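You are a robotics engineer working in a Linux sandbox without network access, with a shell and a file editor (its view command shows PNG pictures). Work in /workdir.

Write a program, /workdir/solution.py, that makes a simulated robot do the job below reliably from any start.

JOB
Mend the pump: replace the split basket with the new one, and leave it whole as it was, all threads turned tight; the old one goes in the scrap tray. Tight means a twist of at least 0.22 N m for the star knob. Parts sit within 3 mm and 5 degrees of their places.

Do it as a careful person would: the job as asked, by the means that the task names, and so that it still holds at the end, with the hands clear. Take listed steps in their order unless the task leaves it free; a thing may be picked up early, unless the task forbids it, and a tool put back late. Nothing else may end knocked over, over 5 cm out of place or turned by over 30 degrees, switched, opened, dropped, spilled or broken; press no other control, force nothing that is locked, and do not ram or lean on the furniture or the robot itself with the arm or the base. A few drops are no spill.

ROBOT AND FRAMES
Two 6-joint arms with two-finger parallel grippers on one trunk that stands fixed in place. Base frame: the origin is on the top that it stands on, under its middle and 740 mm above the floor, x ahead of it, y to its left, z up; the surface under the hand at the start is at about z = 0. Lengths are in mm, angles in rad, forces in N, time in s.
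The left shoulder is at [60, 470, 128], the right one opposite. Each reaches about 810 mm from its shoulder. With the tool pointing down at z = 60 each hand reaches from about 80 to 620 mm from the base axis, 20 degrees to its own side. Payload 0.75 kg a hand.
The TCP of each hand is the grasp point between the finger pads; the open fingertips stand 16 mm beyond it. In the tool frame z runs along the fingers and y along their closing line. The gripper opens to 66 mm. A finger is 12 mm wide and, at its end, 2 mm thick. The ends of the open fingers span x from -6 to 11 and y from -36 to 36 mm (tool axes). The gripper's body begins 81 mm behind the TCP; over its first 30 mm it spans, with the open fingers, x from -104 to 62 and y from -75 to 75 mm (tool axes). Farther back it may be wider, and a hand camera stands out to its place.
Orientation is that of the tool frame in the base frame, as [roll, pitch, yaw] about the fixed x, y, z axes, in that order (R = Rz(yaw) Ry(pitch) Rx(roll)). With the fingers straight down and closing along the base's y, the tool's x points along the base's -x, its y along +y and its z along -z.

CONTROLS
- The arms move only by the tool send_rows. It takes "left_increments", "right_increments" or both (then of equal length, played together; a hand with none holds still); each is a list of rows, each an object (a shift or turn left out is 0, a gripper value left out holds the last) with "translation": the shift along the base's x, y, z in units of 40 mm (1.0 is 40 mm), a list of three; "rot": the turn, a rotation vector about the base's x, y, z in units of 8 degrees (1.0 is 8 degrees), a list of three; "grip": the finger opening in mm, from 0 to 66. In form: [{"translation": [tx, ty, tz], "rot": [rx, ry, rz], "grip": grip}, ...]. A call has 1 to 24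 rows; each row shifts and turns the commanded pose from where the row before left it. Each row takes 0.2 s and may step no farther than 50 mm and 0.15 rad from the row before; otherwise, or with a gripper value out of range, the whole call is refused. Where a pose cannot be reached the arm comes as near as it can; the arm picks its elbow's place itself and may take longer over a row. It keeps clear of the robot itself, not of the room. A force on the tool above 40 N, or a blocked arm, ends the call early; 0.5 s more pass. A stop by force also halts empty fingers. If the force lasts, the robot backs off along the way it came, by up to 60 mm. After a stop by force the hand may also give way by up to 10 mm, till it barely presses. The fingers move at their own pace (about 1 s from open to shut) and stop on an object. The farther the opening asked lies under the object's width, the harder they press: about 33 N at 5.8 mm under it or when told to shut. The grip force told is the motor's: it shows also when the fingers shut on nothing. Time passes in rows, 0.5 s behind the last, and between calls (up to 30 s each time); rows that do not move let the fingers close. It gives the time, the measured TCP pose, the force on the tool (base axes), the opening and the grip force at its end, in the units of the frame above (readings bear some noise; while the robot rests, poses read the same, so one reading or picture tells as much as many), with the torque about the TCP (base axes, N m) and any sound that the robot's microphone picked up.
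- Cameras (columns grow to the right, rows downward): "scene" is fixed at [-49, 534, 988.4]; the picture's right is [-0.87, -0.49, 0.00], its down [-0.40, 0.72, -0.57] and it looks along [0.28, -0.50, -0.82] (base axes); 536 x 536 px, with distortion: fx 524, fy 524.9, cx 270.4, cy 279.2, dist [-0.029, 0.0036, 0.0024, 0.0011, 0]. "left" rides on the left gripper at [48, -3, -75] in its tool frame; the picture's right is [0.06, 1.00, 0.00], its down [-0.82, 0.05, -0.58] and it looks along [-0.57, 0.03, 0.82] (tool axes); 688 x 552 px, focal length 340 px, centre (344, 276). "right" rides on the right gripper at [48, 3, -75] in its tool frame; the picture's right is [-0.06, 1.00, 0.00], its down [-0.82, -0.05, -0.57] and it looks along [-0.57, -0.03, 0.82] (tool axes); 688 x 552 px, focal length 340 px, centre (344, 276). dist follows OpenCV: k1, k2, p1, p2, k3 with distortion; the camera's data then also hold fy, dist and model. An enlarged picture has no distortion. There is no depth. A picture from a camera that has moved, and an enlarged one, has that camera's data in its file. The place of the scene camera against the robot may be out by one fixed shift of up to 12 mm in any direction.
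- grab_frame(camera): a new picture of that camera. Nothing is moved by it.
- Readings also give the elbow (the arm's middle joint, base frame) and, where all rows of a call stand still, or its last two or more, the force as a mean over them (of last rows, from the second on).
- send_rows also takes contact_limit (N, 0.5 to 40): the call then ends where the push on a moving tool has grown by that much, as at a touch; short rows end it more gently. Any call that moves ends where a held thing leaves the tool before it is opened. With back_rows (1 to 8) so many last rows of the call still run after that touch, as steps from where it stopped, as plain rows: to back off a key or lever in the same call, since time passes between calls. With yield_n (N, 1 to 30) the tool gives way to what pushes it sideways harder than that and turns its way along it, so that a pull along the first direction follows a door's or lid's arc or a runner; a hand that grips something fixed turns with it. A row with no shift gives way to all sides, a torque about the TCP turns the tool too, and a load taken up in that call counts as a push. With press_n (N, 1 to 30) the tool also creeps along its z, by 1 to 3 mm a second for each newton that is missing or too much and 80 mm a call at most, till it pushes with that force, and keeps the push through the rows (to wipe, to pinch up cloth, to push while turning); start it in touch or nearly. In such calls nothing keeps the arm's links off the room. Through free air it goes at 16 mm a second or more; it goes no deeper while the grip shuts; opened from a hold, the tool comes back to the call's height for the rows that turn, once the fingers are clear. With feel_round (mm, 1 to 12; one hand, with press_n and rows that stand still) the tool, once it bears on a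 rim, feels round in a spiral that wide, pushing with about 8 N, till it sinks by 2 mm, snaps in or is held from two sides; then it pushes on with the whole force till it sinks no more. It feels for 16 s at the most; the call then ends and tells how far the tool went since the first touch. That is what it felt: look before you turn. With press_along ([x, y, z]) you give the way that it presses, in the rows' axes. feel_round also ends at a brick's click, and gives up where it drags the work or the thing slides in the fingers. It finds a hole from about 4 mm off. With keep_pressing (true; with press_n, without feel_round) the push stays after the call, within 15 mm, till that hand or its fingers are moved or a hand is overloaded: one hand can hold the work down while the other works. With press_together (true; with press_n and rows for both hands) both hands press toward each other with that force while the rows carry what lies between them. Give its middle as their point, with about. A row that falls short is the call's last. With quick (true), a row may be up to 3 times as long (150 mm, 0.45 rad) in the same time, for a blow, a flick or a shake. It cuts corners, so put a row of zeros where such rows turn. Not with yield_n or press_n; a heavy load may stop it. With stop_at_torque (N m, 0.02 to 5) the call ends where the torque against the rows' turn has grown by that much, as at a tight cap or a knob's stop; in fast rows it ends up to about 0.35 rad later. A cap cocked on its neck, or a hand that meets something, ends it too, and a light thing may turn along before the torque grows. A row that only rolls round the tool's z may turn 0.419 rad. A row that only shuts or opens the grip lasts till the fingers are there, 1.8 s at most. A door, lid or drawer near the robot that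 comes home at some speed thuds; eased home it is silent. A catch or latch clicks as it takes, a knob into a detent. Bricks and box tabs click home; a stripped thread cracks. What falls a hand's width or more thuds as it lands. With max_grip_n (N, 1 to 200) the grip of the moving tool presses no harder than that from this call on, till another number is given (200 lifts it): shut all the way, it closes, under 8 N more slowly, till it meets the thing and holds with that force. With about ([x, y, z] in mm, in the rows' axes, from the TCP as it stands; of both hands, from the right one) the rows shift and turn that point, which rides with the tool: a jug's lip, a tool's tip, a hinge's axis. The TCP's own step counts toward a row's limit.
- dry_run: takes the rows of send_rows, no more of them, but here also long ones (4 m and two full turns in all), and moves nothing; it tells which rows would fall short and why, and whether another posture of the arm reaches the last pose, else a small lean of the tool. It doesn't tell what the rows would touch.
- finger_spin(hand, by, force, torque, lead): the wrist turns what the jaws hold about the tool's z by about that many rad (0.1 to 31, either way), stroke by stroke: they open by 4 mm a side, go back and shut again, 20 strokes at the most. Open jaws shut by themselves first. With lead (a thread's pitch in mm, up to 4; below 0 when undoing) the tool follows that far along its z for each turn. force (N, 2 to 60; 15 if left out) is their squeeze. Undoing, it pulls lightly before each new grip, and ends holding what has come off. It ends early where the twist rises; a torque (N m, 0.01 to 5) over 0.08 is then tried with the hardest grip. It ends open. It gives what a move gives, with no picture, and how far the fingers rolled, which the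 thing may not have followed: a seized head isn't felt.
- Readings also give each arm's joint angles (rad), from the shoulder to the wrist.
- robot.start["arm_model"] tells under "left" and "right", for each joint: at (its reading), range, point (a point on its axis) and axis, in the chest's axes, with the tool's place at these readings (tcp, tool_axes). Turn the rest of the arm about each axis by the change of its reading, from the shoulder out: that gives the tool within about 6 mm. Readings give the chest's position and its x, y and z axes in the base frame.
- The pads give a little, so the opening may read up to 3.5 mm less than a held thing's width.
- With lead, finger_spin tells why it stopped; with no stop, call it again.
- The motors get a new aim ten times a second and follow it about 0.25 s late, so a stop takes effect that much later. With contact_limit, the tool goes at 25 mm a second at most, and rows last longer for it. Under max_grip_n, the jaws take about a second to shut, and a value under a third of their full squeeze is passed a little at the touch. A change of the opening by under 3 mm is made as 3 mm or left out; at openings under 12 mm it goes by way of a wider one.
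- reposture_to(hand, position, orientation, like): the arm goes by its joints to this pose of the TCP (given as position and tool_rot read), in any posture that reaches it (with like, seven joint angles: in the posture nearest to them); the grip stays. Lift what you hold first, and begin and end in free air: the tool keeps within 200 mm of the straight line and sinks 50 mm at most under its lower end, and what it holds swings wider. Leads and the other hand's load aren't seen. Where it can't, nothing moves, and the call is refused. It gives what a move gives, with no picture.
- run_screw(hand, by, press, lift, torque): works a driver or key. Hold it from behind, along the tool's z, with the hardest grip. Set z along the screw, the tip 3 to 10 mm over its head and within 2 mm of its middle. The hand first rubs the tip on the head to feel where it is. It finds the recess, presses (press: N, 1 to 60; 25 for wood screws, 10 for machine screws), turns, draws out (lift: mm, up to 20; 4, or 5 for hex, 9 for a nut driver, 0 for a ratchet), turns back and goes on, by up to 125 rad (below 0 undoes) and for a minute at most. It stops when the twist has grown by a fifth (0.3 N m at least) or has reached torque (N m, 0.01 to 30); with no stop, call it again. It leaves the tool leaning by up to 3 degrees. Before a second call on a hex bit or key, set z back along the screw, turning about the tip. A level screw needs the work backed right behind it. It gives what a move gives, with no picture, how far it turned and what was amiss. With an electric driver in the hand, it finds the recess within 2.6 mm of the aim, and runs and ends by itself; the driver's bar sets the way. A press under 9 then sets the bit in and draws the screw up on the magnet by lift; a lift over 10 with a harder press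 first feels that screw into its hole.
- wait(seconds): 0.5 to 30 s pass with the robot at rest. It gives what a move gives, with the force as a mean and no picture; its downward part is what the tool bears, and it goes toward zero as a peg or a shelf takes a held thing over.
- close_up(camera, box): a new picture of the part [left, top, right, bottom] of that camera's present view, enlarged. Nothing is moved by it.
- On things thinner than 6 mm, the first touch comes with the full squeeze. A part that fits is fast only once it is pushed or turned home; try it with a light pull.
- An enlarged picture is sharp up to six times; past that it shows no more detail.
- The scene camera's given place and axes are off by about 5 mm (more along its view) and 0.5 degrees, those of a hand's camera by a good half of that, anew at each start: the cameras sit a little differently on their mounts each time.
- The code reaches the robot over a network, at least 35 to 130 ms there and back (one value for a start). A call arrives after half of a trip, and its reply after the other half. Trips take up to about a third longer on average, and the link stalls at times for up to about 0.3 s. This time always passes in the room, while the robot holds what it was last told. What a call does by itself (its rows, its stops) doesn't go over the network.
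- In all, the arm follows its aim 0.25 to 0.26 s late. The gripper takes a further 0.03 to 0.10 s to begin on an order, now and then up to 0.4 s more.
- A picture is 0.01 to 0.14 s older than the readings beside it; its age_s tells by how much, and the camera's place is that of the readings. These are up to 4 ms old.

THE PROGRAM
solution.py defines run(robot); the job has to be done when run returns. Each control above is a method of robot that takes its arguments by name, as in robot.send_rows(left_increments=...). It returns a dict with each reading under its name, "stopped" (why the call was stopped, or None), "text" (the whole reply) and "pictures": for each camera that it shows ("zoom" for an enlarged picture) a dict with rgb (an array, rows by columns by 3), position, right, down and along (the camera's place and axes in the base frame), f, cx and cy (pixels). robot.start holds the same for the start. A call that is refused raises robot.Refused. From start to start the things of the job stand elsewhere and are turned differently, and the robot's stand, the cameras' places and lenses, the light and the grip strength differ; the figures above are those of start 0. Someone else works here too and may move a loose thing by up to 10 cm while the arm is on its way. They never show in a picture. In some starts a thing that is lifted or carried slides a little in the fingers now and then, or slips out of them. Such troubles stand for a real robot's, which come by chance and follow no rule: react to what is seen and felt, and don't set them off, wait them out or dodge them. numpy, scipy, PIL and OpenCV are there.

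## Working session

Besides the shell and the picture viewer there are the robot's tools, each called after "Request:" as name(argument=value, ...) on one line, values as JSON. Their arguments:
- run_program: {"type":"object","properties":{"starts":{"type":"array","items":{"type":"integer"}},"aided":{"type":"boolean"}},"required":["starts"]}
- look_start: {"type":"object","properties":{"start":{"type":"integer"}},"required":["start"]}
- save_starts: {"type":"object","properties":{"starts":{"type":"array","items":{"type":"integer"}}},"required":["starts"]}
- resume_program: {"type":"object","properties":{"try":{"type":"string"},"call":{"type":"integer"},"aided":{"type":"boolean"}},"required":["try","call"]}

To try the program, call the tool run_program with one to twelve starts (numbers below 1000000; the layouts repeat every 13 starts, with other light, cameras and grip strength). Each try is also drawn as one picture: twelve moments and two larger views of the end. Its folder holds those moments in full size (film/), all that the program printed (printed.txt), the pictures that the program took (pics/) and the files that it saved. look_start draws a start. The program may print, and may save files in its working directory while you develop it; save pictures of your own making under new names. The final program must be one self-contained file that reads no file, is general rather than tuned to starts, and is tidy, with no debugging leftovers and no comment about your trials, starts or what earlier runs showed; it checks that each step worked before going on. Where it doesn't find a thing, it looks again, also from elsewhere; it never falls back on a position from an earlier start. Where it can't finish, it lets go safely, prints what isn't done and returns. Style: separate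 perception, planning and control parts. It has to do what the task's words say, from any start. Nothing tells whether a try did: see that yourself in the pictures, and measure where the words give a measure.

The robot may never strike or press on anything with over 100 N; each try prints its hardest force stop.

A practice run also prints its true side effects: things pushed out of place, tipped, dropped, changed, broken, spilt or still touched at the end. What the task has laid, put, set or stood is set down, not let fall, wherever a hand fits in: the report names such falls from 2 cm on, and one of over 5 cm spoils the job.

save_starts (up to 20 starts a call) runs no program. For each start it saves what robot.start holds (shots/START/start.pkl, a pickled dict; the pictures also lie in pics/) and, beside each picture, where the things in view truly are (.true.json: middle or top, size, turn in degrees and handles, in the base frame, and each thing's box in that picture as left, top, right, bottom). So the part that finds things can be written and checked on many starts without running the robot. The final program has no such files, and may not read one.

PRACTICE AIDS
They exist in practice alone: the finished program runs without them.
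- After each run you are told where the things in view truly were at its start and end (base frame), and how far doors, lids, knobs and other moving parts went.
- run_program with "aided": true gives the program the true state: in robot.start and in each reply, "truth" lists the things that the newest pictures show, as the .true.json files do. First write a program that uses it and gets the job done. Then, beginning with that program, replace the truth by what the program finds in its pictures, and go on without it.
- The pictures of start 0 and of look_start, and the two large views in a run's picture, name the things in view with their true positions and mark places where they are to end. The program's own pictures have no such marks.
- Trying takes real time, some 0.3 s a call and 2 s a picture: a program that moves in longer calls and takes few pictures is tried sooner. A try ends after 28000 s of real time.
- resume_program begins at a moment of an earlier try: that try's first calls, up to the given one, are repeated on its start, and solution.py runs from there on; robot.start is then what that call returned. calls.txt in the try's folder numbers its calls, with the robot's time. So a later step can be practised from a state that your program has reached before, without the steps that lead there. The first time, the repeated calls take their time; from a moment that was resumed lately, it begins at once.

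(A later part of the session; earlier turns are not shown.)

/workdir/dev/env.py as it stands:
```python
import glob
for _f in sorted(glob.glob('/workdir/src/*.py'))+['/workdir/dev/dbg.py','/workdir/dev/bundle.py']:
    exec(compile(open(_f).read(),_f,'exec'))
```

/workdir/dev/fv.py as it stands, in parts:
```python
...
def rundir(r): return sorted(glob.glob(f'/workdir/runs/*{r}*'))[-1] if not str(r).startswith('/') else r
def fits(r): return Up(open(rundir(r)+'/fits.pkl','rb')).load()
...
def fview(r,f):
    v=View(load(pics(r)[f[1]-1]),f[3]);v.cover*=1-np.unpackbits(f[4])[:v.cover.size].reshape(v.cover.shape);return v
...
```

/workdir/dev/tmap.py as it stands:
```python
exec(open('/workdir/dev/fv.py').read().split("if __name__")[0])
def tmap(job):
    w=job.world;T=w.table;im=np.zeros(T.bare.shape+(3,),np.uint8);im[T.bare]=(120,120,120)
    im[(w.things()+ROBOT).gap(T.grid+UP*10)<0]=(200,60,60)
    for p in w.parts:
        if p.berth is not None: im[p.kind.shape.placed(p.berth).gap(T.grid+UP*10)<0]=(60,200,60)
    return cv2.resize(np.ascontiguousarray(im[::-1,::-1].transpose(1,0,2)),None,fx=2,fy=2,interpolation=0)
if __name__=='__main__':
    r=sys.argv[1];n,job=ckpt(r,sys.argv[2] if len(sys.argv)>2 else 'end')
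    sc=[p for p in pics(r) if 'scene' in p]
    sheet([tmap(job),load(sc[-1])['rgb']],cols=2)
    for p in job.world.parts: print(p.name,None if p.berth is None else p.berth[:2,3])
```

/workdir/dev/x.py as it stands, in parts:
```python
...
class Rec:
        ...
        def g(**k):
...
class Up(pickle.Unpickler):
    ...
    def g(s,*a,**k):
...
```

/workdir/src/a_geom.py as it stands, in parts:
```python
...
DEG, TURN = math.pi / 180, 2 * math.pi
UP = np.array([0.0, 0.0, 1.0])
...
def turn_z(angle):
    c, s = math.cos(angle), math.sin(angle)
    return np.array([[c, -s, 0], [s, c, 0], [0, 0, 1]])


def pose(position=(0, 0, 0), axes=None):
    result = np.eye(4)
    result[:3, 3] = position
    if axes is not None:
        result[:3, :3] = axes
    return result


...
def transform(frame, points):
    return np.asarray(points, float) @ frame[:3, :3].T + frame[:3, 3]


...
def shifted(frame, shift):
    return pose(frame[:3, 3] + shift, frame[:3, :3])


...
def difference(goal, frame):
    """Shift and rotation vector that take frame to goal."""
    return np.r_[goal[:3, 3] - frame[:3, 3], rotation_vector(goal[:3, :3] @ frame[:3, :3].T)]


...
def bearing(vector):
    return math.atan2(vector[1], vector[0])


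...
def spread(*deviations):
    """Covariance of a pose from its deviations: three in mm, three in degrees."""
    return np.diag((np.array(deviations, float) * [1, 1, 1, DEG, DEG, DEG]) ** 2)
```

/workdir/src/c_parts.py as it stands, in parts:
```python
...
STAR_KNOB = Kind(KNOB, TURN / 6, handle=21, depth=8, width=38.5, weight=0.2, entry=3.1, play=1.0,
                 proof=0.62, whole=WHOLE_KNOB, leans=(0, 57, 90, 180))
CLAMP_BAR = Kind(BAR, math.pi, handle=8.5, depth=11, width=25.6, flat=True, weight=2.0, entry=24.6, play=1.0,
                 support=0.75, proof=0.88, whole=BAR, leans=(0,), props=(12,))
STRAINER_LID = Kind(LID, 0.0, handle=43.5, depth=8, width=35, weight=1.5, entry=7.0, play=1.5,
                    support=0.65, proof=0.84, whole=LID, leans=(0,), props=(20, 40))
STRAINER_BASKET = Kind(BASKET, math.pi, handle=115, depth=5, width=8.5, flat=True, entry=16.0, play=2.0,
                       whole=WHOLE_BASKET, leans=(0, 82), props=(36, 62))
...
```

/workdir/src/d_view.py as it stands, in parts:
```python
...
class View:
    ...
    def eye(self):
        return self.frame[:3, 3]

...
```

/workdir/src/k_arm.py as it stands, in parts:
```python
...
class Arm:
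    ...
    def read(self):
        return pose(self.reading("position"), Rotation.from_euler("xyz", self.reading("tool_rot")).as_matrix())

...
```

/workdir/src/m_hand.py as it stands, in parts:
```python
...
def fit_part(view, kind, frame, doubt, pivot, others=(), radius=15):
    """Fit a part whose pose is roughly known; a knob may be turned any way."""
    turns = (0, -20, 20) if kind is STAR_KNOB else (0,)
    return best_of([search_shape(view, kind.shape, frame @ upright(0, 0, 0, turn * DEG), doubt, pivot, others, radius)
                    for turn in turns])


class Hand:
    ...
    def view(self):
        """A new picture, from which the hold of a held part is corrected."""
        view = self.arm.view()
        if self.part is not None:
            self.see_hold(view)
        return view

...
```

```bash
cd /workdir && cat dev/x.py dev/fv.py dev/go.py; cat /tmp/a.py; ls runs | tail -30; df -h /workdir | tail -1; nproc
```

```text
# ---------------- dev harness ----------------
import pickle,time,os,traceback,functools,glob
np.set_printoptions(precision=1,suppress=True,linewidth=220)
G=globals()
class Rec:
    """logs calls; keeps notes in a file instead of stdout"""
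    def __init__(s,robot):
        s.r=robot;s.start=robot.start;s.Refused=robot.Refused;s.log=[];s.truth=robot.start.get('truth');s.n=0;s.pics=0;s.t=robot.start.get('t',0);s.known={}
    def __getattr__(s,name):
        f=getattr(s.r,name)
        def g(**k):
            s.n+=1
            try: r=f(**k)
            except s.Refused as e:
                note('REFUSED',name,e);raise
            s.t=r.get('t',s.t)
            if r.get('pictures'): s.pics+=1
            if 'truth' in r:s.truth=r['truth']
            if 'truth' in r: watch(s,r)
            s.log.append((s.n,name,k,{a:(b if a!='pictures' else {c:{x:y for x,y in p.items() if x!='rgb'} for c,p in b.items()}) for a,b in r.items()}))
            extra=[l for l in r['text'].split('\n') if l and not l.startswith(('left_','right_','t:','chest','taken','left joints allow','right joints allow','hardest press','stops so far'))]
            if extra and name!='grab_frame' and name!='close_up': note('   REPLY',name,extra)
            return r
        return g
    def save(s): pickle.dump(s.log,open('log.pkl','wb'))
def watch(s,r):
    T=r['truth'];T=T['things'] if isinstance(T,dict) else T;job=JOB[0]
    held=[h.part.name for h in job.hands.values() if h.part is not None] if job else []
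    for t in T:
        if 'centre' not in t or t['name'] in held:continue
        old=s.known.setdefault(t['name'],[]);c=np.array(t['centre'])
        near=min(old,key=lambda o:length(o-c),default=None)
        if near is None or length(near-c)>6:
            if near is not None: note('WATCH',t['name'],near,'->',c,t['yaw'],t.get('tilt'))
            old.append(c)
NOTE=open('notes.txt','w');REC=[None];JOB=[None];DEPTH=[0]
def note(*a): print(f'{REC[0].n if REC[0] else 0:4d}',' '*DEPTH[0],*a,file=NOTE,flush=True)
def tthings(name):
    T=REC[0].truth or []
    if isinstance(T,dict): T=T['things']
    return [t for t in T if t['name']==name]
def tinfo(name): return [(t.get('centre',t.get('top')),t['yaw'],t.get('tilt')) for t in tthings(name)]
def d6(d): return np.r_[d[:3],np.degrees(d[3:])]
def brief(f): return None if f is None else np.r_[f[:3,3],math.degrees(yaw_of(f)),math.degrees(lean_of(f))]
def show(a,tag,goal=None):
    note(tag,'p',a.tool[:3,3],'' if goal is None else d6(difference(a.tool,goal)),'F',a.reading('force'),'tw %.2f'%a.twist,'w',a.opening,a.reading('finger_force'))
class Pk(pickle.Pickler):
    def persistent_id(s,o):
        if o is REC[0]: return '@robot'
        if isinstance(o,(type,Kind,Shape)):
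            for k,v in G.items():
                if v is o and (not isinstance(o,type) or o.__module__==Job.__module__): return k
class Up(pickle.Unpickler):
    def persistent_load(s,k): return REC[0] if k=='@robot' else G[k]
def dump(obj,path):
    with open(path,'wb') as f: Pk(f).dump(obj)
def checkpoint(tag):
    os.makedirs('ck',exist_ok=True);dump((REC[0].n,JOB[0]),f'ck/{REC[0].n:04d}_{tag}.pkl')
def trace(cls,name,after=None,before=None):
    f=getattr(cls,name)
    @functools.wraps(f)
    def g(s,*a,**k):
        if before: before(s,*a,**k)
        DEPTH[0]+=1
        try: r=f(s,*a,**k)
        except (Mishap,Failure) as e:
            if not getattr(e,'told',0): e.told=1;note('!!',type(e).__name__,name,e)
            raise
        finally: DEPTH[0]-=1
        if after: after(s,r,*a,**k)
        return r
    setattr(cls,name,g)
FITS=[]
def keepfit(tag,view,shape,frame,fit,others):
    FITS.append((REC[0].n,REC[0].pics,tag,view.frame.copy(),np.packbits(view.cover<400),shape,frame,fit.frame,fit.support,fit.count,list(others)))
_fit_part=fit_part
def fit_part(view,kind,frame,doubt,pivot,others=(),radius=15):
    f=_fit_part(view,kind,frame,doubt,pivot,others,radius);keepfit('part',view,kind.shape,frame,f,others)
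    note('fit part %.2f/%d'%(f.support,f.count),d6(difference(f.frame,frame)),'pic',REC[0].pics);return f
def _m(s,r,view,shape,frame,drift,others=()):
    keepfit('match',view,shape,frame,r[0],others);note('match',s.side,drift,'%.2f/%d'%(r[0].support,r[0].count),d6(difference(r[0].frame,frame)),'pic',REC[0].pics)
trace(Arm,'match',_m)
trace(Arm,'locate',lambda s,r,*a,**k:note('-> ',brief(r),'err',d6(s.error.at(s.q,s.load))))
trace(Arm,'calibrate',lambda s,r,*a:note('calibrate',s.side,r,s.mount[:3,3]))
trace(Arm,'settle',lambda s,r,goal,*a,**k:show(s,'settled',goal))
trace(Arm,'sweep',lambda s,r,goals,*a,**k:show(s,f'swept {s.side} {len(goals)}',goals[-1]))
trace(Arm,'send')
DRIVES=[]
_drive=Arm.drive
def drive(s,postures,free=True,**o):
    s.sync();q0=s.q;a0=s.chain.angles(s.aim);st=s.friction.state.copy();aims=[];send=s.send
    def spy(steps,*a,**k):
        p=s.aim
        for x in steps: p=nudge(x,p[:3,3])@p;aims.append(s.chain.angles(p))
        return send(steps,*a,**k)
    s.send=spy
    try: return _drive(s,postures,free,**o)
    finally:
        del s.send;DRIVES.append(dict(n=REC[0].n,side=s.side,q0=q0,a0=a0,due=postures[-1],aims=np.array(aims),q=s.q,free=free,load=s.load,state=st,burden=s.chain.burden(s.q)))
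Arm.drive=drive
def _believed(s,r,part,*a,**k):
    f=s.world.frame_of(part)
    note(part.name,'believed',None if f is None else brief(f@pose(UP*part.kind.shape.edges[:,2].max()/2)),'true',tinfo(part.name))
trace(Hand,'see_closely',_believed)
trace(Knobwork,'look',lambda s,r:(_believed(s,r,s.knob),note('pump true',tinfo('pool pump'))))
trace(Hand,'see_hold',lambda s,r,view:note('held',s.part.name,brief(s.arm.tool@s.hold@pose(UP*s.part.kind.shape.edges[:,2].max()/2)),'true',tinfo(s.part.name),'hold',s.hold[:3,3]))
trace(Knobwork,'stroke',lambda s,r,turn,*a:(show(s.arm,'stroke %.2f -> %.2f %s z%.1f'%(turn,r[0],r[1],s.knob.mount[2,3]),s.grasp(s.turn))))
trace(Hand,'clasp',lambda s,r,*a:show(s.arm,'clasp'))
trace(Hand,'lift',lambda s,r,*a:show(s.arm,'lifted'))
trace(Hand,'lower',lambda s,r,frame,beyond:show(s.arm,'lowered %.1f'%r,s.over(frame,0)))
trace(Knobwork,'comes_off',lambda s,r,*a:show(s.arm,'comes_off %s'%r))
for _n in('screw','tighten','unscrew'): trace(Knobwork,_n,before=(lambda n:lambda s,*a,**k:note('#',n,'swing %.2f'%s.swing))(_n))
for _n in('take','set_down','fit_on','reach','travel'): trace(Hand,_n,before=(lambda n:lambda s,*a,**k:n=='travel' or note('#',n,s.side))(_n))
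trace(Scout,'find',_believed,lambda s,part,*a:note('# find',part.name))
trace(Scout,'find_pump',lambda s,r,*a:note('pump',brief(s.world.pump),'true',tinfo('strainer lid'),tinfo('pool pump')),lambda s,*a:note('# find pump'))
trace(Job,'plan',lambda s,r,part,goal:note('plan',r.side,'tilt %.0f cost %.0f'%(math.degrees(math.acos(min(1,-r.hold[2,2])))*np.sign(1e-9-r.hold[0,2]),r.cost),brief(r.relay)))
trace(Job,'is_seated',lambda s,r,part:(note('seated',r,brief(part.mount)),_believed(s,r,part)))
trace(Job,'is_in_tray',lambda s,r,part:note('in tray',r))
trace(Job,'empty_hand',before=lambda s,part:(note('# EMPTY HAND'),checkpoint('mishap')))
trace(Scout,'track',_believed,lambda s,part:note('# TRACK',part.name))
trace(Scout,'sees_on_pump',lambda s,r,part:note('on pump',r))
trace(Scout,'search',before=lambda s,part:note('# SEARCH',part.name))
trace(Scout,'sightings',lambda s,r,view,part,c,half:note('sightings',c,half,'pic',REC[0].pics,' | '.join('%.2f/%d %s'%(g.support,g.count,brief(g.frame@pose(part.kind.middle))) for g in r[:3])))
trace(Scout,'inspect',lambda s,r,part,side,p,sup:(note('INSPECT',r>=sup,'%.2f'%r,'mount' if part.mount is not None else 'fallen' if part.fallen else 'standing'),_believed(s,r,part)))
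_fit_freely=fit_freely
def fit_freely(view,kind,frame,others,radius):
    f=_fit_freely(view,kind,frame,others,radius);keepfit('free',view,kind.whole,frame,f,others)
    note('fit free %.2f/%d'%(f.support,f.count),d6(difference(f.frame@pose(kind.middle),frame@pose(kind.middle))),'pic',REC[0].pics);return f
_followed=followed
def followed(view,news,shape,period,proof,frame,taken,others):
    r=_followed(view,news,shape,period,proof,frame,taken,others)
    if r is not frame: note('FOLLOWED',len(shape.edges),brief(frame),'->',brief(r),'pic',REC[0].pics)
    return r
_roll=Arm.roll
def roll(s,angle,*a,**k):
    r=_roll(s,angle,*a,**k)
    if abs(angle-.03)<1e-9: note('tw %.2f'%s.twist)
    return r
Arm.roll=roll
_run=run
def _b(s,part,goal):
    checkpoint(part.name.replace(' ','_')+'_'+goal);note('=====',part.name,goal,'t',REC[0].t,'real %.0f'%(time.time()-T0))
trace(Job,'bring',before=_b)
trace(Job,'carry')
T0=time.time()
def fresh(R):
    JOB[0]=Job(R);return JOB[0]
def resume(R,path):
    with open(glob.glob(path)[0],'rb') as f: R.n,JOB[0]=Up(f).load()
    JOB[0].prepare=lambda:None;del JOB[0].prepare;Job.prepare=lambda s:None
    return JOB[0]
def whole(job):
    try: job.run()
    except (Failure,Mishap) as e: note('FAILED',repr(e));print('FAILED',e);checkpoint('failed')
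    job.leave()
def run(robot):
    R=REC[0]=Rec(robot)
    try: main(R)
    except Exception as e:
        note(traceback.format_exc()[-1500:] if not isinstance(e,(Mishap,Failure)) else repr(e));print('EXC',repr(e))
    finally:
        print('real %.0f'%(time.time()-T0),'steps left',len(JOB[0].steps) if JOB[0] else None)
        note('END t',R.t,'real %.0f'%(time.time()-T0));R.save();dump(FITS,'fits.pkl');dump(DRIVES,'drives.pkl');checkpoint('end')
exec(open('/workdir/dev/env.py').read())
import sys
G=globals()
class Up(pickle.Unpickler):
    def persistent_load(s,k): return None if k=='@robot' else G[k]
def rundir(r): return sorted(glob.glob(f'/workdir/runs/*{r}*'))[-1] if not str(r).startswith('/') else r
def fits(r): return Up(open(rundir(r)+'/fits.pkl','rb')).load()
def ckpt(r,pat): return Up(open(sorted(glob.glob(rundir(r)+'/ck/*'+pat+'*'))[-1],'rb')).load()
def pics(r): return [p for p in sorted(glob.glob(rundir(r)+'/pics/*.png')) if not os.path.basename(p).startswith('000')]
def fview(r,f):
    v=View(load(pics(r)[f[1]-1]),f[3]);v.cover*=1-np.unpackbits(f[4])[:v.cover.size].reshape(v.cover.shape);return v
def fdraw(r,f,scale=1,which=7,gain=1.3):
    v=fview(r,f);im=draw(v,[(f[5],f[which],f[10])],scale,gain);cv2.putText(im,f'{f[0]} p{f[1]} {f[2]} {f[8]:.2f}/{f[9]}',(5,20),0,.7,(255,255,0),2);return im
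if __name__=='__main__':
    r=sys.argv[1];F=fits(r);want=[int(a) for a in sys.argv[2:]]
    sheet([fdraw(r,f) for f in F if f[1] in want],cols=3,scale=1 if len(want)<3 else .75)
_view=Arm.view
def view(s):
    if time.time()-T0>4200: raise Failure('dev: out of real time')
    return _view(s)
Arm.view=view
def main(R): whole(fresh(R))
exec(open('/workdir/dev/tmap.py').read().split("if __name__=='__main__':\n    r=sys")[0])
import time
n,J=ckpt('049_start268','0262')
W,P=J.world,J.planner;h=J.hands['left']
def brief(f): return None if f is None else np.round(np.r_[f[:3,3],math.degrees(yaw_of(f))]).astype(int).tolist()
print('berth',brief(W.bar.berth),'spacing',P.spacing)
opts=P.places('left',h.part,h.hold,ANYWHERE)
print(len(opts))
for c,f in opts[:28]:
    g=h.over(f,40);q=P.chains['left'].angles(g)
    print(round(c),brief(f),P.gaps('left',q,transform(g,h.points()),W.things()+NO_GO).round(0),round(P.chains['left'].ease(g),2),q.round(2),round(P.chains['left'].elbow_room(q)))
print('start',h.arm.q.round(2),P.gaps('left',h.arm.q,transform(h.arm.tool,h.points()),W.things()+NO_GO))
im=tmap(J);un=cv2.resize(np.ascontiguousarray((W.table.from_unknown<0)[::-1,::-1].T.astype(np.uint8)),None,fx=2,fy=2,interpolation=0)>0
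im[un]=(40,40,160)
sheet([im,load([p for p in pics('049_start268') if 'scene' in p][-1])['rgb']],cols=2)
046_start250
046_start251
046_start252
046_start253
046_start254
047_start255
047_start256
047_start257
047_start258
047_start259
047_start260
047_start261
047_start262
047_start263
047_start264
047_start265
047_start266
048_start177
049_start267
049_start268
049_start270
049_start273
049_start275
049_start276
049_start277
049_start278
049_start279
049_start280
049_start281
049_start283
/dev/vda        252G   45G   37G  56% /
2
```

```bash
cd /workdir && grep -n "" runs/049_start273/notes.txt | awk -F: '{ $1=""; print }' | awk '$1>=300 && $1<=380' | cut -c1-230 | head -90; cat dev/slides.py
```

```text
  300     lifted p [256.5  -8.  316.4]  F [1.2, 3.4, 2.0] tw 0.04 w 7.8 33.3
  301      fit part 0.76/78 [-0.1  0.9 -0.3  0.7 -0.  -0.1] pic 65
  301     held split basket [ 256.4   -8.2  256.7 -102.8    0.8] true [([257.0, -10.0, 258.0], -103.0, 0)] hold [ 50.    0.4 112.1]
  303    swept right 3 p [  39.4 -140.5  184.4] [-0.1  0.4  1.7  0.1 -0.1  0.1] F [-0.4, 1.2, 0.0] tw -0.00 w 7.8 33.5
  304    # set_down right
  305      fit part 0.71/78 [-0.1  0.1 -0.1  0.1  0.   0.1] pic 67
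  305     held split basket [  40.  -139.5  124.6   60.3    0.2] true [([41.0, -139.0, 126.0], 60.0, 1)] hold [ 50.    0.3 112.1]
  312     lowered -0.7 p [  39.3 -140.2  122. ] [-0.2  0.6 -0.7  0.2  0.1 -0.1] F [0.7, 2.0, 6.3] tw 0.02 w 7.8 32.9
  315      WATCH split basket [255.  -8. 117.] -> [  40. -139.   64.] 60.0 0
  316      match right (4, 2) 0.82/126 [ 0.4  0.1 -0.8  0.  -0.   0.2] pic 68
  316     ->  [  39.8 -139.1    0.    60.1    0. ] err [-4.3  1.3  1.8  0.6  1.5 -0.4]
  316    split basket believed [  39.8 -139.1   63.    60.1    0. ] true [([40.0, -139.0, 64.0], 60.0, 0)]
  316   in tray False
  317    plan left tilt 28 cost 52 None
  317    # find scrap tray
  320      swept right 2 p [ 296.  -470.5  347.5] [-3.9 -0.6  2.5 -0.1 -0.3 -0.1] F [-1.5, 0.1, -1.8] tw -0.01 w 25.9 0.0
  321     swept left 2 p [284.3 252.7 232.9] [ 0.9 -0.6  2.4 -0.2 -0.4 -0. ] F [0.2, -0.9, 1.0] tw 0.01 w 42.4 0.1
  322      match left (12, 5) 1.00/65 [-0.4 -0.2 -0.3 -0.1  0.1  0.1] pic 70
  322     ->  [300.7 236.1   0.    0.6   0. ] err [-1.3 -4.1  0.  -1.  -1.7 -3.1]
  322    scrap tray believed [300.7 236.1  17.5   0.6   0. ] true [([300.0, 235.0, 4.0], -90.0, None), ([300.0, 235.0, 18.0], -90.0, 0)]
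  322    # find split basket
  323     swept left 2 p [ 43.8 -19.6 343.3] [ 0.1  1.   1.  -0.  -0.2 -0.1] F [0.1, -0.1, -0.2] tw -0.01 w 42.4 0.0
  324     match left (12, 5) 0.94/155 [ 0.1  3.3 -1.7  0.3 -0.   0.3] pic 71
  324      match left (12, 5) 0.94/155 [ 0.1  3.3 -1.7  0.3 -0.  -1.7] pic 71
  324     ->  [  39.9 -136.2    0.    60.5    0. ] err [-7.8 -3.3  1.9 -1.9 -1.1 -2.7]
  324    split basket believed [  39.9 -136.2   63.    60.5    0. ] true [([40.0, -139.0, 64.0], 60.0, 0)]
  324    plan left tilt 28 cost 49 None
  324    # take left
  324     # reach left
  326       swept left 2 p [  51.5 -122.   162.7] [ 3.5 -0.2 11.2 -1.1 -0.5  0. ] F [-0.5, 1.2, 0.3] tw -0.04 w 25.4 0.1
  327        match left (4, 2) 0.84/127 [-3.3 -0.8 -1.9  0.1  0.1 -0. ] pic 72
  327       ->  [  37.3 -137.5    0.    60.5    0. ] err [-7.5 -3.6  3.4 -2.4 -1.4 -2.3]
  327      split basket believed [  37.3 -137.5   63.    60.5    0. ] true [([40.0, -139.0, 64.0], 60.0, 0)]
  328      settled p [  46.2 -122.5  152.8] [ 0.7  0.6  1.3 -0.1 -0.3 -0. ] F [0.0, 4.0, -1.2] tw -0.02 w 25.4 0.1
  331      settled p [  37.8 -137.4  120.4] [ 0.4  0.  -0.2 -0.  -0.  -0.1] F [-0.6, 5.4, -1.6] tw -0.04 w 25.4 0.0
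  332     clasp p [  38.  -137.4  120.5]  F [0.0, 0.7, -0.9] tw -0.02 w 7.8 32.9
  333     lifted p [  39.3 -137.5  179.7]  F [-0.1, 6.8, -3.2] tw 0.01 w 7.8 33.0
  334      fit part 0.40/83 [ -6.   -7.8 -10.   -4.8   3.4  -0.2] pic 73
  334     held split basket [  39.2 -137.8  122.4   60.6    0.1] true [([42.0, -140.0, 108.0], 61.0, 0)] hold [ 56.2  -0.  106.4]
  336    swept left 5 p [300.1 236.  186. ] [-0.2 -0.2 -2.4  0.   0.5 -0.1] F [1.1, -0.7, 1.7] tw -0.01 w 7.8 33.5
  337    # set_down left
  338      fit part 0.27/81 [ 1.4 -1.2 -6.  -0.9 -2.3 -0.6] pic 75
  338     held split basket [299.9 235.9 128.6 165.7   0.5] true [([298.0, 237.0, 109.0], 166.0, 1)] hold [ 56.2  -0.  106.4]
  342     lowered 19.7 p [303.2 233.  144. ] [ 2.9 -3.2 19.6 -1.2 -1.3 -0.3] F [-1.2, -0.3, 14.5] tw -0.00 w 7.8 33.0
  342     !! Mishap set_down the split basket finds no stand there
  342   # EMPTY HAND
  344    lifted p [303.2 232.9 178.2]  F [1.3, -0.6, -0.1] tw -0.02 w 7.8 33.1
  345     fit part 0.27/81 [-4.2  0.6 -3.3 -0.   1.1 -0.5] pic 76
  345    held split basket [304.4 231.8 120.8 165.8   1.4] true [([302.0, 234.0, 102.0], 166.0, 0)] hold [ 56.2  -0.  106.4]
  347    swept left 5 p [  41.3 -138.6  178.7] [ 1.1  1.1 -1.6  0.1 -0.2 -0.1] F [-1.0, 7.0, -3.2] tw 0.00 w 7.8 32.7
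  348    # set_down left
  349      fit part 0.28/83 [-1.   1.8 -3.9 -0.7  1.3  0.7] pic 78
  349     held split basket [  41.3 -138.8  121.4   58.1    0.2] true [([46.0, -141.0, 106.0], 58.0, 1)] hold [ 56.2  -0.  106.4]
  353     lowered 19.9 p [  40.6 -141.4  140.3] [ 0.4 -1.7 19.9 -0.9  0.1  0.1] F [-0.1, -4.8, 6.1] tw 0.01 w 7.8 33.2
  353     !! Mishap set_down the split basket finds no stand there
  353   # EMPTY HAND
  355    lifted p [  42.5 -141.7  178.6]  F [-0.1, 3.6, -2.3] tw -0.00 w 7.8 32.5
  356     fit part 0.28/83 [ 2.6  7.3 -4.3  2.2 -0.7  0.5] pic 79
  356    held split basket [  42.3 -142.6  121.2   58.2    0.6] true [([46.0, -143.0, 102.0], 58.0, 0)] hold [ 56.2  -0.  106.4]
  358    swept left 3 p [121.  239.2 177.7] [ 0.7 -0.9 -2.7  0.2  0.2  0.1] F [0.2, -0.9, -1.4] tw -0.02 w 7.8 33.5
  359    # set_down left
  360      fit part 0.24/85 [-2.7  0.8  1.3  0.5  0.8 -0.2] pic 81
  360     held split basket [120.5 239.2 120.3  14.8   0.3] true [([122.0, 239.0, 102.0], 15.0, 1)] hold [ 56.2  -0.  106.4]
  364     lowered 17.6 p [120.5 237.8 137.9] [ 0.2 -2.3 17.5 -1.4  0.2  0.4] F [2.2, 3.6, 24.4] tw 0.02 w 8.1 32.9
  364     !! Mishap set_down the split basket finds no stand there
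  364   # EMPTY HAND
  366    lifted p [120.5 238.  177.4]  F [-0.3, 0.0, -0.8] tw 0.04 w 8.1 32.4
  367     fit part 0.29/93 [-2.5 -0.2  4.9  0.1 -0.2  0.1] pic 82
  367    held split basket [120.3 236.4 120.1  15.    1.4] true [([121.0, 237.0, 103.0], 15.0, 0)] hold [ 56.2  -0.  106.4]
  369    swept left 3 p [499.3 518.9 177.6] [-0.3 -1.2 -2.7  0.2  0.3 -0.1] F [0.4, 0.5, -0.4] tw 0.00 w 7.8 33.0
  370    # set_down left
  371      fit part 0.37/99 [-8.   7.4  9.3  3.4  4.2 -1.2] pic 84
  371     held split basket [499.3 519.  120.3 156.4   0.4] true [([495.0, 523.0, 96.0], 157.0, 1)] hold [ 56.2  -0.  106.4]
  375     lowered 25.0 p [501.  519.7 145.3] [ 1.3 -0.4 24.9  0.1 -1.1  0.1] F [-3.0, -0.8, 10.6] tw 0.03 w 7.8 32.7
  375     !! Mishap set_down the split basket finds no stand there
  375   # EMPTY HAND
  377    lifted p [500.3 519.9 174.4]  F [2.2, 0.9, 0.3] tw 0.00 w 7.8 33.4
  378     fit part 0.40/88 [ 3.8 -1.2  2.3 -0.3 -1.2  0.6] pic 85
  378    held split basket [500.8 520.  117.  156.7   0.3] true [([495.0, 524.0, 93.0], 156.0, 1)] hold [ 56.2  -0.  106.4]
  378    !! Mishap empty_hand the left hand can't get to a place for the split basket
  378   # EMPTY HAND
  380    lifted p [499.3 520.2 176.1]  F [-1.5, 0.1, 0.3] tw -0.02 w 7.8 33.4
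import re,glob,sys,numpy as np,ast
rows=[]
for d in sorted(sum([glob.glob(f'runs/{p}_*') for p in sys.argv[1:]],[])):
    try: L=open(d+'/notes.txt').read().split('\n')
    except Exception: continue
    seq=[];prev=None
    for i,l in enumerate(L):
        if '# take' in l or '=====' in l: prev=None
        m=re.match(r' *(\d+) +held (.*?) \[(.*?)\] true (\[.*\]) hold \[(.*)\]',l)
        if not m: continue
        f=re.search(r'fit part ([\d.]+)/(\d+) \[(.*?)\]',L[i-1])
        if not f: continue
        b=np.array(m[3].split(),float);T=ast.literal_eval(m[4])
        if not T: continue
        t=min(T,key=lambda t:np.linalg.norm(np.array(t[0])-b[:3]))
        rows.append((d[5:],int(m[1]),m[2],float(f[1]),int(f[2]),np.array(f[3].split(),float),np.array(t[0])-b[:3],t[2],b[4]))
print(len(rows))
for r in rows:
    big=np.linalg.norm(r[5][:3])>6 or np.abs(r[5][3:5]).max()>6
    if r[3]<.55 or big or abs(r[6][2])>7: print(*r[:5],r[5],r[6].round(0),'tilt',r[7],r[8])
```

```bash
cd /workdir && cat src/e_scan.py src/a_geom.py | sed -n 1,340p
```

```text
# =============================================================================
# Perception: searching a wide area, and the free parts of the table
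# =============================================================================


SHOULDERS = ((60, 470), (60, -470))


def level_grid(centre, half, step, z):
    """Points on a level square; rows run along y, columns along x."""
    marks = np.arange(-round(half / step), round(half / step) + 1) * step
    x, y = np.meshgrid(centre[0] + marks, centre[1] + marks)
    return np.stack([x, y, np.full_like(x, z)], -1)


def level_slopes(view, grid, step):
    """The slopes of the picture's layers along x and y over a grid; 0 where it is not in view."""
    pixels, depth = view.project(grid)
    seen = view.shows(grid)
    stride = step * view.focal[0] / np.median(depth[seen]) if seen.any() else 1.0
    layers = view.sample(cv2.GaussianBlur(view.layers, (0, 0), max(0.3, 0.4 * stride)), pixels)
    layers = cv2.GaussianBlur(layers, (0, 0), 0.8)
    return [np.gradient(layers, axis=axis) * seen[..., None] for axis in (1, 0)]


def flattened(shape, yaw, eye):
    """The edge points that eye sees of a turned shape, slid along its rays onto a few levels; their normals; cues."""
    edges = shape.edges_from(eye @ turn_z(yaw))
    edges = edges[in_sight(shape, edges, eye @ turn_z(yaw))]
    edges = Shape(edges[::1 + len(edges) // 130]).placed(upright(0, 0, 0, yaw)).edges
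    rays = (edges[:, :3] - eye) / (edges[:, 2:3] - eye[2])
    points = edges[:, :3] - rays * wrap(edges[:, 2:3], 6)
    normals, outs = np.cross(edges[:, 3:6] - rays * edges[:, 5:6], UP), edges[:, 6:9] - rays * edges[:, 8:9]
    return points, normals * np.sign((normals * outs).sum(1))[:, None], edges[:, 9]


def scan(view, shape, period, centre, half, keep=5):
    """The likeliest upright frames of shape, on the level of centre and up to half mm from it."""
    radius = np.linalg.norm(shape.edges[:, :2], axis=1).max()
    step = max(radius / 60, 1.2 * length(centre - view.eye) / view.focal[0], 1.2)
    border, size = round((radius + 8) / step), 2 * round(half / step) + 1
    slopes, answers = {}, {}

    def answer(z, cue, sector):
        if z not in slopes:
            slopes[z] = level_slopes(view, level_grid(centre, (size // 2 + border) * step, step, centre[2] + z), step)
        if (z, cue, sector) not in answers:
            (along_x, along_y), c, s = slopes[z], math.cos(sector * TURN / 16), math.sin(sector * TURN / 16)
            across, along = contrast(c * along_x + s * along_y, cue), contrast(c * along_y - s * along_x, cue)
            answers[z, cue, sector] = np.clip(across - 0.7 * np.abs(along), -0.03, 0.03 if cue == ANY else 0.08)
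        return answers[z, cue, sector]

    yaws = np.linspace(0, period, max(1, math.ceil(period * radius / step / 3)), endpoint=False)
    scores = np.zeros((len(yaws), size, size), np.float32)
    for score, yaw in zip(scores, yaws):
        points, normals, cues = flattened(shape, yaw, view.eye - centre)
        for point, normal, cue in zip(points, normals, cues):
            column, row = np.clip(border + np.round(point[:2] / step).astype(int), 0, 2 * border)
            sector = round(bearing(normal) / TURN * 16) % 16
            score += answer(round(point[2]), int(cue), sector)[row:row + size, column:column + size] / len(points)
    frames, places = [], level_grid(centre, half, step, centre[2])
    for _ in range(keep):
        turn, row, column = np.unravel_index(np.argmax(scores), scores.shape)
        frames.append(upright(*places[row, column], yaws[turn]))
        alike = np.abs(wrap(yaws - yaws[turn], period or TURN)) * radius < 50
        scores[alike, max(0, row - 5):row + 6, max(0, column - 5):column + 6] = -1
    return frames


def by_merit(fits):
    return sorted(fits, key=lambda fit: -fit.merit)


def candidates(view, shape, period, centre, half, taken=(), others=()):
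    """Fits of an upright shape in an area, away from the taken frames, best first."""
    frames = [frame for frame in scan(view, shape, period, centre, half)
              if all(length((frame - other)[:2, 3]) > 35 for other in taken)]
    return by_merit(search_shape(view, shape, frame, spread(6, 6, 6, 1, 1, 3), None, others, 9) for frame in frames)


def free_doubt(view, kind, frame):
    """How far a fallen part may lie from frame, most along the line of sight and about its axis; and the pivot."""
    middle = transform(frame, kind.middle)
    ray = np.r_[10 * (middle - view.eye) / length(middle - view.eye), 0, 0, 0]
    axis = np.r_[0, 0, 0, 12 * DEG * frame[:3, 2]]
    return spread(5, 5, 5, 5, 5, 5) + np.outer(ray, ray) + np.outer(axis, axis), middle


def lightness(view, points):
    return view.sample(view.layers, view.project(points)[0])[..., 0]


def handle_turn(view, frame):
    """The turn that lays the handle of a standing basket, which is light throughout, on the one in the picture."""
    spine = [(x, y, 126 if abs(x) < 20 else 100) for x in range(-36, 37, 3) for y in (-2, 0, 2)]
    turns = [upright(0, 0, 0, turn * DEG) for turn in range(-90, 90, 2)]
    points = np.array([transform(frame @ turn, spine) for turn in turns])
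    light = np.where(view.shows(points), lightness(view, points), np.median(lightness(view, points)))
    return turns[np.argmax(np.percentile(light, 20, axis=1) + light.mean(1))]


def shows_bore(view, frame):
    """Whether what looks like the top of a knob has the dark bore of its underside in it."""
    light, eye = lightness(view, transform(frame, level_grid((0, 0), 7, 1, 27))), within(frame, view.eye)
    return eye[2] > 0.6 * length(eye) and light.min() < 0.7 * np.median(light)


def has_colour(view, kind, frame, others):
    """Whether the picture has a part's colour where it would lie at frame: red for a knob, else a light grey."""
    points = 0.3 * transform(frame, kind.middle) + 0.7 * transform(frame, kind.whole.skin(8))
    points = points[view.shows(points) & ~hidden_by(others, view.eye, points)]
    if len(points) < 5:
        return False
    light, red, yellow = np.median(view.sample(view.layers, view.project(points)[0][None])[0], axis=0)
    return light > 1.4 and yellow < 0.55 and (red > 0.3) == (kind is STAR_KNOB)


def fit_freely(view, kind, frame, others, radius):
    """Fit a part that need not stand upright and may be rolled any way about its axis."""
    rolls = {STAR_KNOB: (0, -20, 20), STRAINER_BASKET: (0, -30, 30, -60, 60, 90)}.get(kind, (0,))
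    doubt, pivot = free_doubt(view, kind, frame)
    fit = best_of([search_shape(view, kind.whole, frame @ upright(0, 0, 0, roll * DEG), doubt, pivot, others, radius)
                   for roll in rolls])
    if lean_of(fit.frame) < 30 * DEG and kind is STRAINER_BASKET:
        return fit_shape(view, kind.whole, fit.frame @ handle_turn(view, fit.frame), doubt, pivot, others, 4)
    if kind is STAR_KNOB and shows_bore(view, fit.frame):
        fit.support = 0.0
    return fit


def fallen_candidates(view, kind, areas, others):
    """Distinct fits of a part that lies in any way in one of the areas (middle and half side), best first."""
    def fitted(frames):
        fits = [fit_shape(view, kind.whole, frame, *free_doubt(view, kind, frame), others) for frame in frames]
        return by_merit(fit for fit in fits if has_colour(view, kind, fit.frame, others))

    frames = []
    for lean in kind.leans + kind.props:
        rest = kind.resting(lean)
        shape, period = kind.whole.placed(rest), TURN if lean % 180 else kind.period
        frames += [frame @ rest for centre, half in areas for frame in scan(view, shape, period, centre, half, 3)]
    fits = fitted(frames)
    if fits and kind is STAR_KNOB:      # its outline tells a scan where it lies, but hardly which way
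        middle = transform(fits[0].frame, kind.middle)
        turns = [turn_z(heading * DEG) @ turn_y(lean * DEG) for heading in range(0, 360, 24) for lean in (57, 90)]
        fits = by_merit(fits + fitted(pose(middle - axes @ kind.middle, axes) for axes in turns))
    spines = [transform(fit.frame, [kind.middle, kind.middle + UP * 50]) for fit in fits]
    return [fit for i, fit in enumerate(fits) if all(np.abs(spines[i] - better).max() > 14 for better in spines[:i])]


def followed(view, news, shape, period, proof, frame, taken, others):
    """Where a thing has been moved to; frame itself, unless it is clearly gone and shows nearby in what has changed."""
    fit = search_shape(view, shape, frame, spread(6, 6, 3, 0.3, 0.3, 2), None, others, 9)
    if fit.is_good(0.0, 28) and not fit.is_good(0.5):
        for fit in candidates(news, shape, period, frame[:3, 3], 130, taken + [frame], others)[:1]:
            if fit.is_good(proof, 40):
                return levelled(fit.frame, frame[2, 3])
    return frame


class Table:
    """A map of the table top that has been seen to be bare, and of the wide areas in which anything may stand."""

    CENTRE, HALF, STEP = (200.0, 0.0), 640, 4.0
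    TALLEST = 275.0     # of the things that may stand there

    def __init__(self):
        self.grid = level_grid(self.CENTRE, self.HALF, self.STEP, 0.0)
        self.bare = self.proven = np.zeros(self.grid.shape[:2], bool)   # proven: seen to be bare from close by
        self.votes, self.depth = np.zeros(self.bare.shape), np.zeros(self.bare.shape)
        self.from_unknown = np.full(self.bare.shape, -1e3)
        self.front = 0.0    # how far ahead things are known to stand on it

    def depths(self, area):
        return cv2.distanceTransform(area.astype(np.uint8), cv2.DIST_L2, 5) * self.STEP

    def observe(self, view, weight, known, things):
        """Add the even surface under, round and between the known things on the table, unless things hide it."""
        seen = view.shows(self.grid) & (np.linalg.norm(self.grid - view.eye, axis=-1) < 1.9 * view.eye[2])
        seen[seen] = ~things.hides(view.eye, self.grid[seen], -8.0)
        rgb = cv2.medianBlur(view.sample(view.rgb, view.project(self.grid)[0]), 5)
        red, green, blue = cv2.split(np.log(cv2.GaussianBlur(rgb.astype(np.float32), (0, 0), 1.0) + 15))
        colour = np.stack([(red + green + blue) / 3, 4 * (red - green), 4 * (green - blue)], -1)
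        even = seen & (np.linalg.norm(np.gradient(colour, axis=(0, 1)), axis=(0, -1)) < 0.055)
        feet = np.vstack([known.skin()[:, :2], SHOULDERS])
        self.front = max(self.front, feet[:, 0].max())
        sure = self.proven | ((self.grid[..., :2] > feet.min(0)) & (self.grid[..., :2] < feet.max(0))).all(-1)
        beside = known.gap(self.grid + UP)
        near, bare = sure | (beside < 60), beside < 0
        for sample in self.patches(even, sure, 500):
            unlike = np.linalg.norm(colour - np.median(colour[sample & sure], axis=0), axis=-1)
            bare |= np.any([bare] + self.patches(even & (unlike < 0.45), near & (unlike < 0.25), 30), axis=0)
        self.votes += np.where(bare, 1.0, np.where(even, -0.25, -0.7) * seen) * weight
        self.bare = cv2.morphologyEx((self.votes > 0).astype(np.uint8), cv2.MORPH_CLOSE, np.ones((5, 5))) > 0
        self.bare[[0, -1]] = self.bare[:, [0, -1]] = False
        self.proven = self.bare & (self.proven | (bare & (weight >= 1)))
        self.depth = self.depths(self.bare)
        free = things.gap(self.grid + UP * 10) > 10
        unknown = free & (self.depths(self.depths(self.bare | ~free) <= 45) > 45)   # bare strips may be part of a thing
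        unknown &= self.depths(self.depths(unknown) < 60) < 85                      # small patches are shade or grain
        self.from_unknown = self.depths(~unknown) - self.depths(unknown)

    @staticmethod
    def patches(area, seeds, least):
        """The connected parts of an area that hold at least so many of the seeds."""
        solid = cv2.morphologyEx(area.astype(np.uint8), cv2.MORPH_OPEN, np.ones((5, 5)))
        labels = cv2.connectedComponents(solid, connectivity=4)[1]
        return [labels == label for label in np.flatnonzero(np.bincount(labels[seeds]) >= least) if label > 0]

    def rule_out(self, point):
        """Take a place that has turned out to be of no use off the map."""
        self.bare &= np.linalg.norm((self.grid - point)[..., :2], axis=-1) > 45
        self.depth = self.depths(self.bare)

    def cells(self, points):
        index = np.round((points[..., :2] - self.grid[0, 0, :2]) / self.STEP).astype(int).clip(0, len(self.depth) - 1)
        return index[..., 1], index[..., 0]

    def room(self, points):
        """How far points lie inside the bare parts."""
        return np.minimum(self.depth[self.cells(points)], self.from_unknown[self.cells(points)])

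    def clearance(self, points):
        """How far points lie beside or over whatever may stand in the unknown areas."""
        return np.maximum(self.from_unknown[self.cells(points)], points[..., 2] - self.TALLEST)
"""Replaces the split strainer basket of a pool pump.

Perception fits edge models of the parts to the cameras' pictures and learns on the way how far
each hand truly lies from its readings.  Planning picks the arm, the hold, the place and the route
for each part.  Control takes the pump apart and puts it together again, looking after each step.
"""
import math
from collections import namedtuple
from contextlib import suppress
from copy import copy
from dataclasses import dataclass, field
from functools import lru_cache
from itertools import islice, product

import cv2
import numpy as np
from scipy.sparse.csgraph import dijkstra
from scipy.spatial.transform import Rotation

# =============================================================================
# Geometry.  Poses are 4 x 4 matrices; lengths are in mm, angles in rad.
# =============================================================================

DEG, TURN = math.pi / 180, 2 * math.pi
UP = np.array([0.0, 0.0, 1.0])


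def rotation(vector):
    return Rotation.from_rotvec(vector).as_matrix()


def rotation_vector(matrix):
    return Rotation.from_matrix(matrix).as_rotvec()


def turn_y(angle):
    c, s = math.cos(angle), math.sin(angle)
    return np.array([[c, 0, s], [0, 1, 0], [-s, 0, c]])


def turn_z(angle):
    c, s = math.cos(angle), math.sin(angle)
    return np.array([[c, -s, 0], [s, c, 0], [0, 0, 1]])


def pose(position=(0, 0, 0), axes=None):
    result = np.eye(4)
    result[:3, 3] = position
    if axes is not None:
        result[:3, :3] = axes
    return result


def upright(x, y, z=0.0, yaw=0.0):
    return pose((x, y, z), rotation(UP * yaw))


def levelled(frame, z):
    """The upright frame at height z over or under frame."""
    return upright(frame[0, 3], frame[1, 3], z, yaw_of(frame))


def inverse(frame):
    return pose(-frame[:3, :3].T @ frame[:3, 3], frame[:3, :3].T)


def transform(frame, points):
    return np.asarray(points, float) @ frame[:3, :3].T + frame[:3, 3]


def within(frame, points):
    """Points in a frame's own axes."""
    return (points - frame[:3, 3]) @ frame[:3, :3]


def shifted(frame, shift):
    return pose(frame[:3, 3] + shift, frame[:3, :3])


def nudge(change, pivot):
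    """The motion that turns by change[3:] about pivot and then shifts by change[:3]."""
    turn = rotation(change[3:])
    return pose(pivot + change[:3] - turn @ pivot, turn)


def difference(goal, frame):
    """Shift and rotation vector that take frame to goal."""
    return np.r_[goal[:3, 3] - frame[:3, 3], rotation_vector(goal[:3, :3] @ frame[:3, :3].T)]


def yaw_of(frame):
    return math.atan2(frame[1, 0], frame[0, 0])


def lean_of(frame):
    return math.acos(np.clip(frame[2, 2], -1, 1))


def bearing(vector):
    return math.atan2(vector[1], vector[0])


def wrap(angle, period=TURN):
    return (angle + period / 2) % period - period / 2


def length(vector):
    return float(np.linalg.norm(vector))


def spread(*deviations):
    """Covariance of a pose from its deviations: three in mm, three in degrees."""
    return np.diag((np.array(deviations, float) * [1, 1, 1, DEG, DEG, DEG]) ** 2)
```

```bash
cd /workdir && ls runs | cut -c1-3 | uniq -c | tr '\n' ' '; echo; python3 dev/slides.py 034 037 039 044 046 049 2>&1 | cut -c1-170 | head -70
```

```text
      1 002       1 004       1 005       2 006       1 007       1 008       1 009       1 010       1 011       1 012       1 013       1 014       1 015       1 016       1 017       1 018       1 019       3 020       3 021       1 022       1 023       1 024      12 025      12 026      12 027       8 028       6 029      12 030      12 031      12 032      12 033      12 034      12 035       3 036       4 037       4 038      12 039      12 040      12 041      12 042       1 043      12 044      12 045      12 046      12 047       1 048      12 049 
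1583
034_start145 373 split basket 0.76 84 [-1.8 -0.3 -6.1 -0.   0.8  0.1] [-4.  2.  2.] tilt 1 0.7
039_start178 124 star knob 0.92 60 [ 0.4 -1.7  0.4 -6.1 -1.2  1. ] [1. 2. 1.] tilt 6 6.1
039_start179 276 split basket 0.77 83 [ 1.3 -1.2 -5.9 -0.7 -0.7  0.2] [ 1. -6.  2.] tilt 1 1.2
044_start224 289 split basket 0.87 89 [  0.3  -0.5 -12.1  -0.3  -0.3  -0. ] [ 8. -6.  2.] tilt 0 0.5
044_start224 318 new basket 0.82 91 [ -1.5 -10.2  -1.6  -5.    0.7  -0. ] [ 5. -6.  1.] tilt 6 4.9
044_start224 358 strainer lid 0.46 90 [ 1.2 -1.4 -6.  -1.  -1.9 -0. ] [  4.  -6. -10.] tilt 1 0.4
044_start224 360 strainer lid 0.91 96 [ -0.1  -0.3 -10.8  -0.5   0.1   0. ] [ 4. -6.  0.] tilt 0 0.1
046_start236 410 strainer lid 0.83 83 [  0.5   0.5 -10.    0.9  -0.8  -0. ] [-6.  2.  0.] tilt 1 1.2
046_start245 293 new basket 0.78 81 [-4.3  4.3 -3.5  1.9  1.9  0.1] [-2.  1.  2.] tilt 3 2.7
046_start249 302 split basket 0.76 83 [-1.3  0.2 -6.   0.2  0.7  0. ] [-3.  2.  2.] tilt 1 0.3
046_start252 429 star knob 1.0 58 [ 0.1  0.1  9.7  0.8 -0.3 -0.2] [-4.  1.  0.] tilt 0 0.8
049_start273 334 split basket 0.4 83 [ -6.   -7.8 -10.   -4.8   3.4  -0.2] [  3.  -2. -14.] tilt 0 0.1
049_start273 338 split basket 0.27 81 [ 1.4 -1.2 -6.  -0.9 -2.3 -0.6] [ -2.   1. -20.] tilt 1 0.5
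049_start273 345 split basket 0.27 81 [-4.2  0.6 -3.3 -0.   1.1 -0.5] [ -2.   2. -19.] tilt 0 1.4
049_start273 349 split basket 0.28 83 [-1.   1.8 -3.9 -0.7  1.3  0.7] [  5.  -2. -15.] tilt 1 0.2
049_start273 356 split basket 0.28 83 [ 2.6  7.3 -4.3  2.2 -0.7  0.5] [  4.  -0. -19.] tilt 0 0.6
049_start273 360 split basket 0.24 85 [-2.7  0.8  1.3  0.5  0.8 -0.2] [  2.  -0. -18.] tilt 1 0.3
049_start273 367 split basket 0.29 93 [-2.5 -0.2  4.9  0.1 -0.2  0.1] [  1.   1. -17.] tilt 0 1.4
049_start273 371 split basket 0.37 99 [-8.   7.4  9.3  3.4  4.2 -1.2] [ -4.   4. -24.] tilt 1 0.4
049_start273 378 split basket 0.4 88 [ 3.8 -1.2  2.3 -0.3 -1.2  0.6] [ -6.   4. -24.] tilt 1 0.3
049_start273 381 split basket 0.29 82 [-4.5 -0.2 -6.3 -0.4  1.1 -0.1] [ -6.   4. -24.] tilt 2 0.6
049_start273 383 split basket 0.41 88 [-2.9  1.3 -0.5  0.9  2.1  0.8] [ -6.   4. -24.] tilt 2 0.6
049_start273 385 split basket 0.3 101 [-4.6  4.6  5.8  1.8  2.8 -0.6] [ -6.   4. -23.] tilt 2 0.6
049_start273 387 split basket 0.37 86 [-4.3  1.7  0.2  1.1  2.2  0.1] [ -6.   4. -23.] tilt 2 0.6
049_start273 389 split basket 0.26 85 [0.1 1.  1.1 0.5 0.  0.9] [ -6.   4. -23.] tilt 2 0.6
049_start273 391 split basket 0.29 86 [-0.6  1.4  1.3  0.8  0.4  0.6] [ -6.   4. -24.] tilt 2 0.6
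049_start273 393 split basket 0.33 83 [-2.1 -0.4 -5.1 -0.5 -0.2 -0.1] [ -6.   4. -24.] tilt 2 0.5
049_start273 395 split basket 0.34 85 [-3.3  1.4 -0.3  0.9  1.8  0.3] [ -6.   4. -24.] tilt 2 0.5
049_start273 397 split basket 0.32 87 [-3.9  2.6 -0.8  1.4  2.2  0.8] [ -6.   4. -24.] tilt 2 0.7
049_start275 328 split basket 0.89 80 [ 5.2  0.5 -4.8  0.3 -2.2 -0.1] [-4.  4.  2.] tilt 3 2.5
049_start275 416 new basket 0.92 84 [-0.6 -1.5 -6.6 -0.6  0.2 -0.1] [-4.  2.  1.] tilt 1 0.6
```

```bash
cd /workdir && cat > /tmp/s1.py <<'EOF'
exec(open('/workdir/dev/fv.py').read().split("if __name__")[0])
import re,time
def held_fits(run):
    L=open(rundir(run)+'/notes.txt').read().split('\n');out=[]
    F=[f for f in fits(run) if f[2]=='part' and not f[10]]
    return F
def kind_of(shape): return [k for k in (STAR_KNOB,CLAMP_BAR,STRAINER_LID,STRAINER_BASKET) if k.shape is shape][0]
def doubt_for(kind,frame,view):
    # approximate: closing line from the camera's right
    y=view.frame[:3,0]; A=frame[:3,:3]@turn_z(bearing(frame[:3,:3].T@y)-TURN/4)
    axes=np.kron(np.eye(2),A)
    d=axes@spread(0.6 if kind is CLAMP_BAR else 2.5,0.5,3,1,4,1)@axes.T
    if kind is STAR_KNOB: d=d+spread(0,0,0,2,2,12)
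    return d
np.set_printoptions(precision=1,suppress=True,linewidth=200)
if __name__=='__main__':
  for run,calls in (('049_start273',(334,338,345,349,360,371,378)),('044_start224',(358,318))):
    for f in held_fits(run):
        if f[0] not in calls: continue
        v=fview(run,f);kind=kind_of(f[5]);d=doubt_for(kind,f[6],v);row=[]
        t=time.time()
        for s in (0,9,18,27):
            fr=shifted(f[6],-UP*s);g=fit_part(v,kind,fr,d,transform(fr,UP*kind.handle),radius=30)
            dd=difference(g.frame@pose(UP*kind.handle),f[6]@pose(UP*kind.handle))
            row.append('%.2f/%d %s'%(g.support,g.count,np.r_[dd[:3],np.degrees(dd[3:])].round(0)))
        print(run,f[0],' | '.join(row),'%.1fs'%(time.time()-t))
EOF
python3 /tmp/s1.py
```

```text
049_start273 334 0.44/85 [  1.   1. -12.  -5.   1.   1.] | 0.86/87 [ -0.   0. -15.  -1.   0.   0.] | 0.84/87 [ -0.   0. -15.  -1.   0.   0.] | 0.83/88 [ -0.   0. -15.  -1.   0.   0.] 0.1s
049_start273 338 0.22/81 [-3.  1. -4.  1.  1. -0.] | 0.87/92 [ -1.   0. -21.  -0.  -0.   0.] | 0.87/92 [ -1.   0. -21.  -0.  -0.   0.] | 0.86/92 [ -1.   0. -21.  -0.  -0.   0.] 0.1s
049_start273 345 0.26/82 [-3.  0. -7. -1. -1. -0.] | 0.91/91 [ -0.   0. -20.   1.   0.   0.] | 0.90/90 [ -0.   0. -20.   1.   0.   0.] | 0.87/90 [ -0.   0. -20.   1.   0.   0.] 0.1s
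049_start273 349 0.32/84 [ 1.  3. -2.  2. -1.  1.] | 0.81/91 [  1.   1. -20.  -0.  -1.   0.] | 0.84/90 [  1.   1. -20.  -0.  -1.   0.] | 0.83/90 [  1.   1. -21.  -0.  -1.   0.] 0.1s
049_start273 360 0.24/92 [-2. -1.  6. -0.  1.  0.] | 0.83/90 [  1.   0. -20.   0.  -0.  -0.] | 0.80/90 [  1.   0. -20.   0.  -0.  -0.] | 0.79/90 [  1.   0. -20.   0.  -0.  -0.] 0.1s
049_start273 371 0.37/81 [-2.  1. -1.  0. -2. -0.] | 0.31/84 [ 0. -0. -9. -0.  0. -0.] | 0.92/93 [ -1.   1. -25.   0.   0.   0.] | 0.91/95 [ -1.   1. -25.   0.  -0.   0.] 0.1s
049_start273 378 0.40/88 [ 1. -1.  2. -0. -1.  1.] | 0.36/83 [ -3.   1. -13.  -1.  -3.   0.] | 0.87/98 [ -2.   1. -24.  -0.   1.  -0.] | 0.88/97 [ -2.   1. -24.  -0.   1.   0.] 0.1s
044_start224 318 0.80/90 [ 0. -0. -2. -5.  1. -0.] | 0.81/91 [ 0. -0. -2. -5.  1. -0.] | 0.59/90 [ 1.  0. -5. -5. -1. -1.] | 0.35/103 [  0.   2. -23.   4.  -1.  -0.] 0.1s
044_start224 358 0.48/91 [-0. -1. -6. -1. -2. -0.] | 0.94/95 [ -0.   0. -11.  -0.  -0.   0.] | 0.94/95 [ -0.   0. -11.  -0.  -0.  -0.] | 0.54/103 [  2.   2. -18.  -4.  -1.   0.] 0.1s
```

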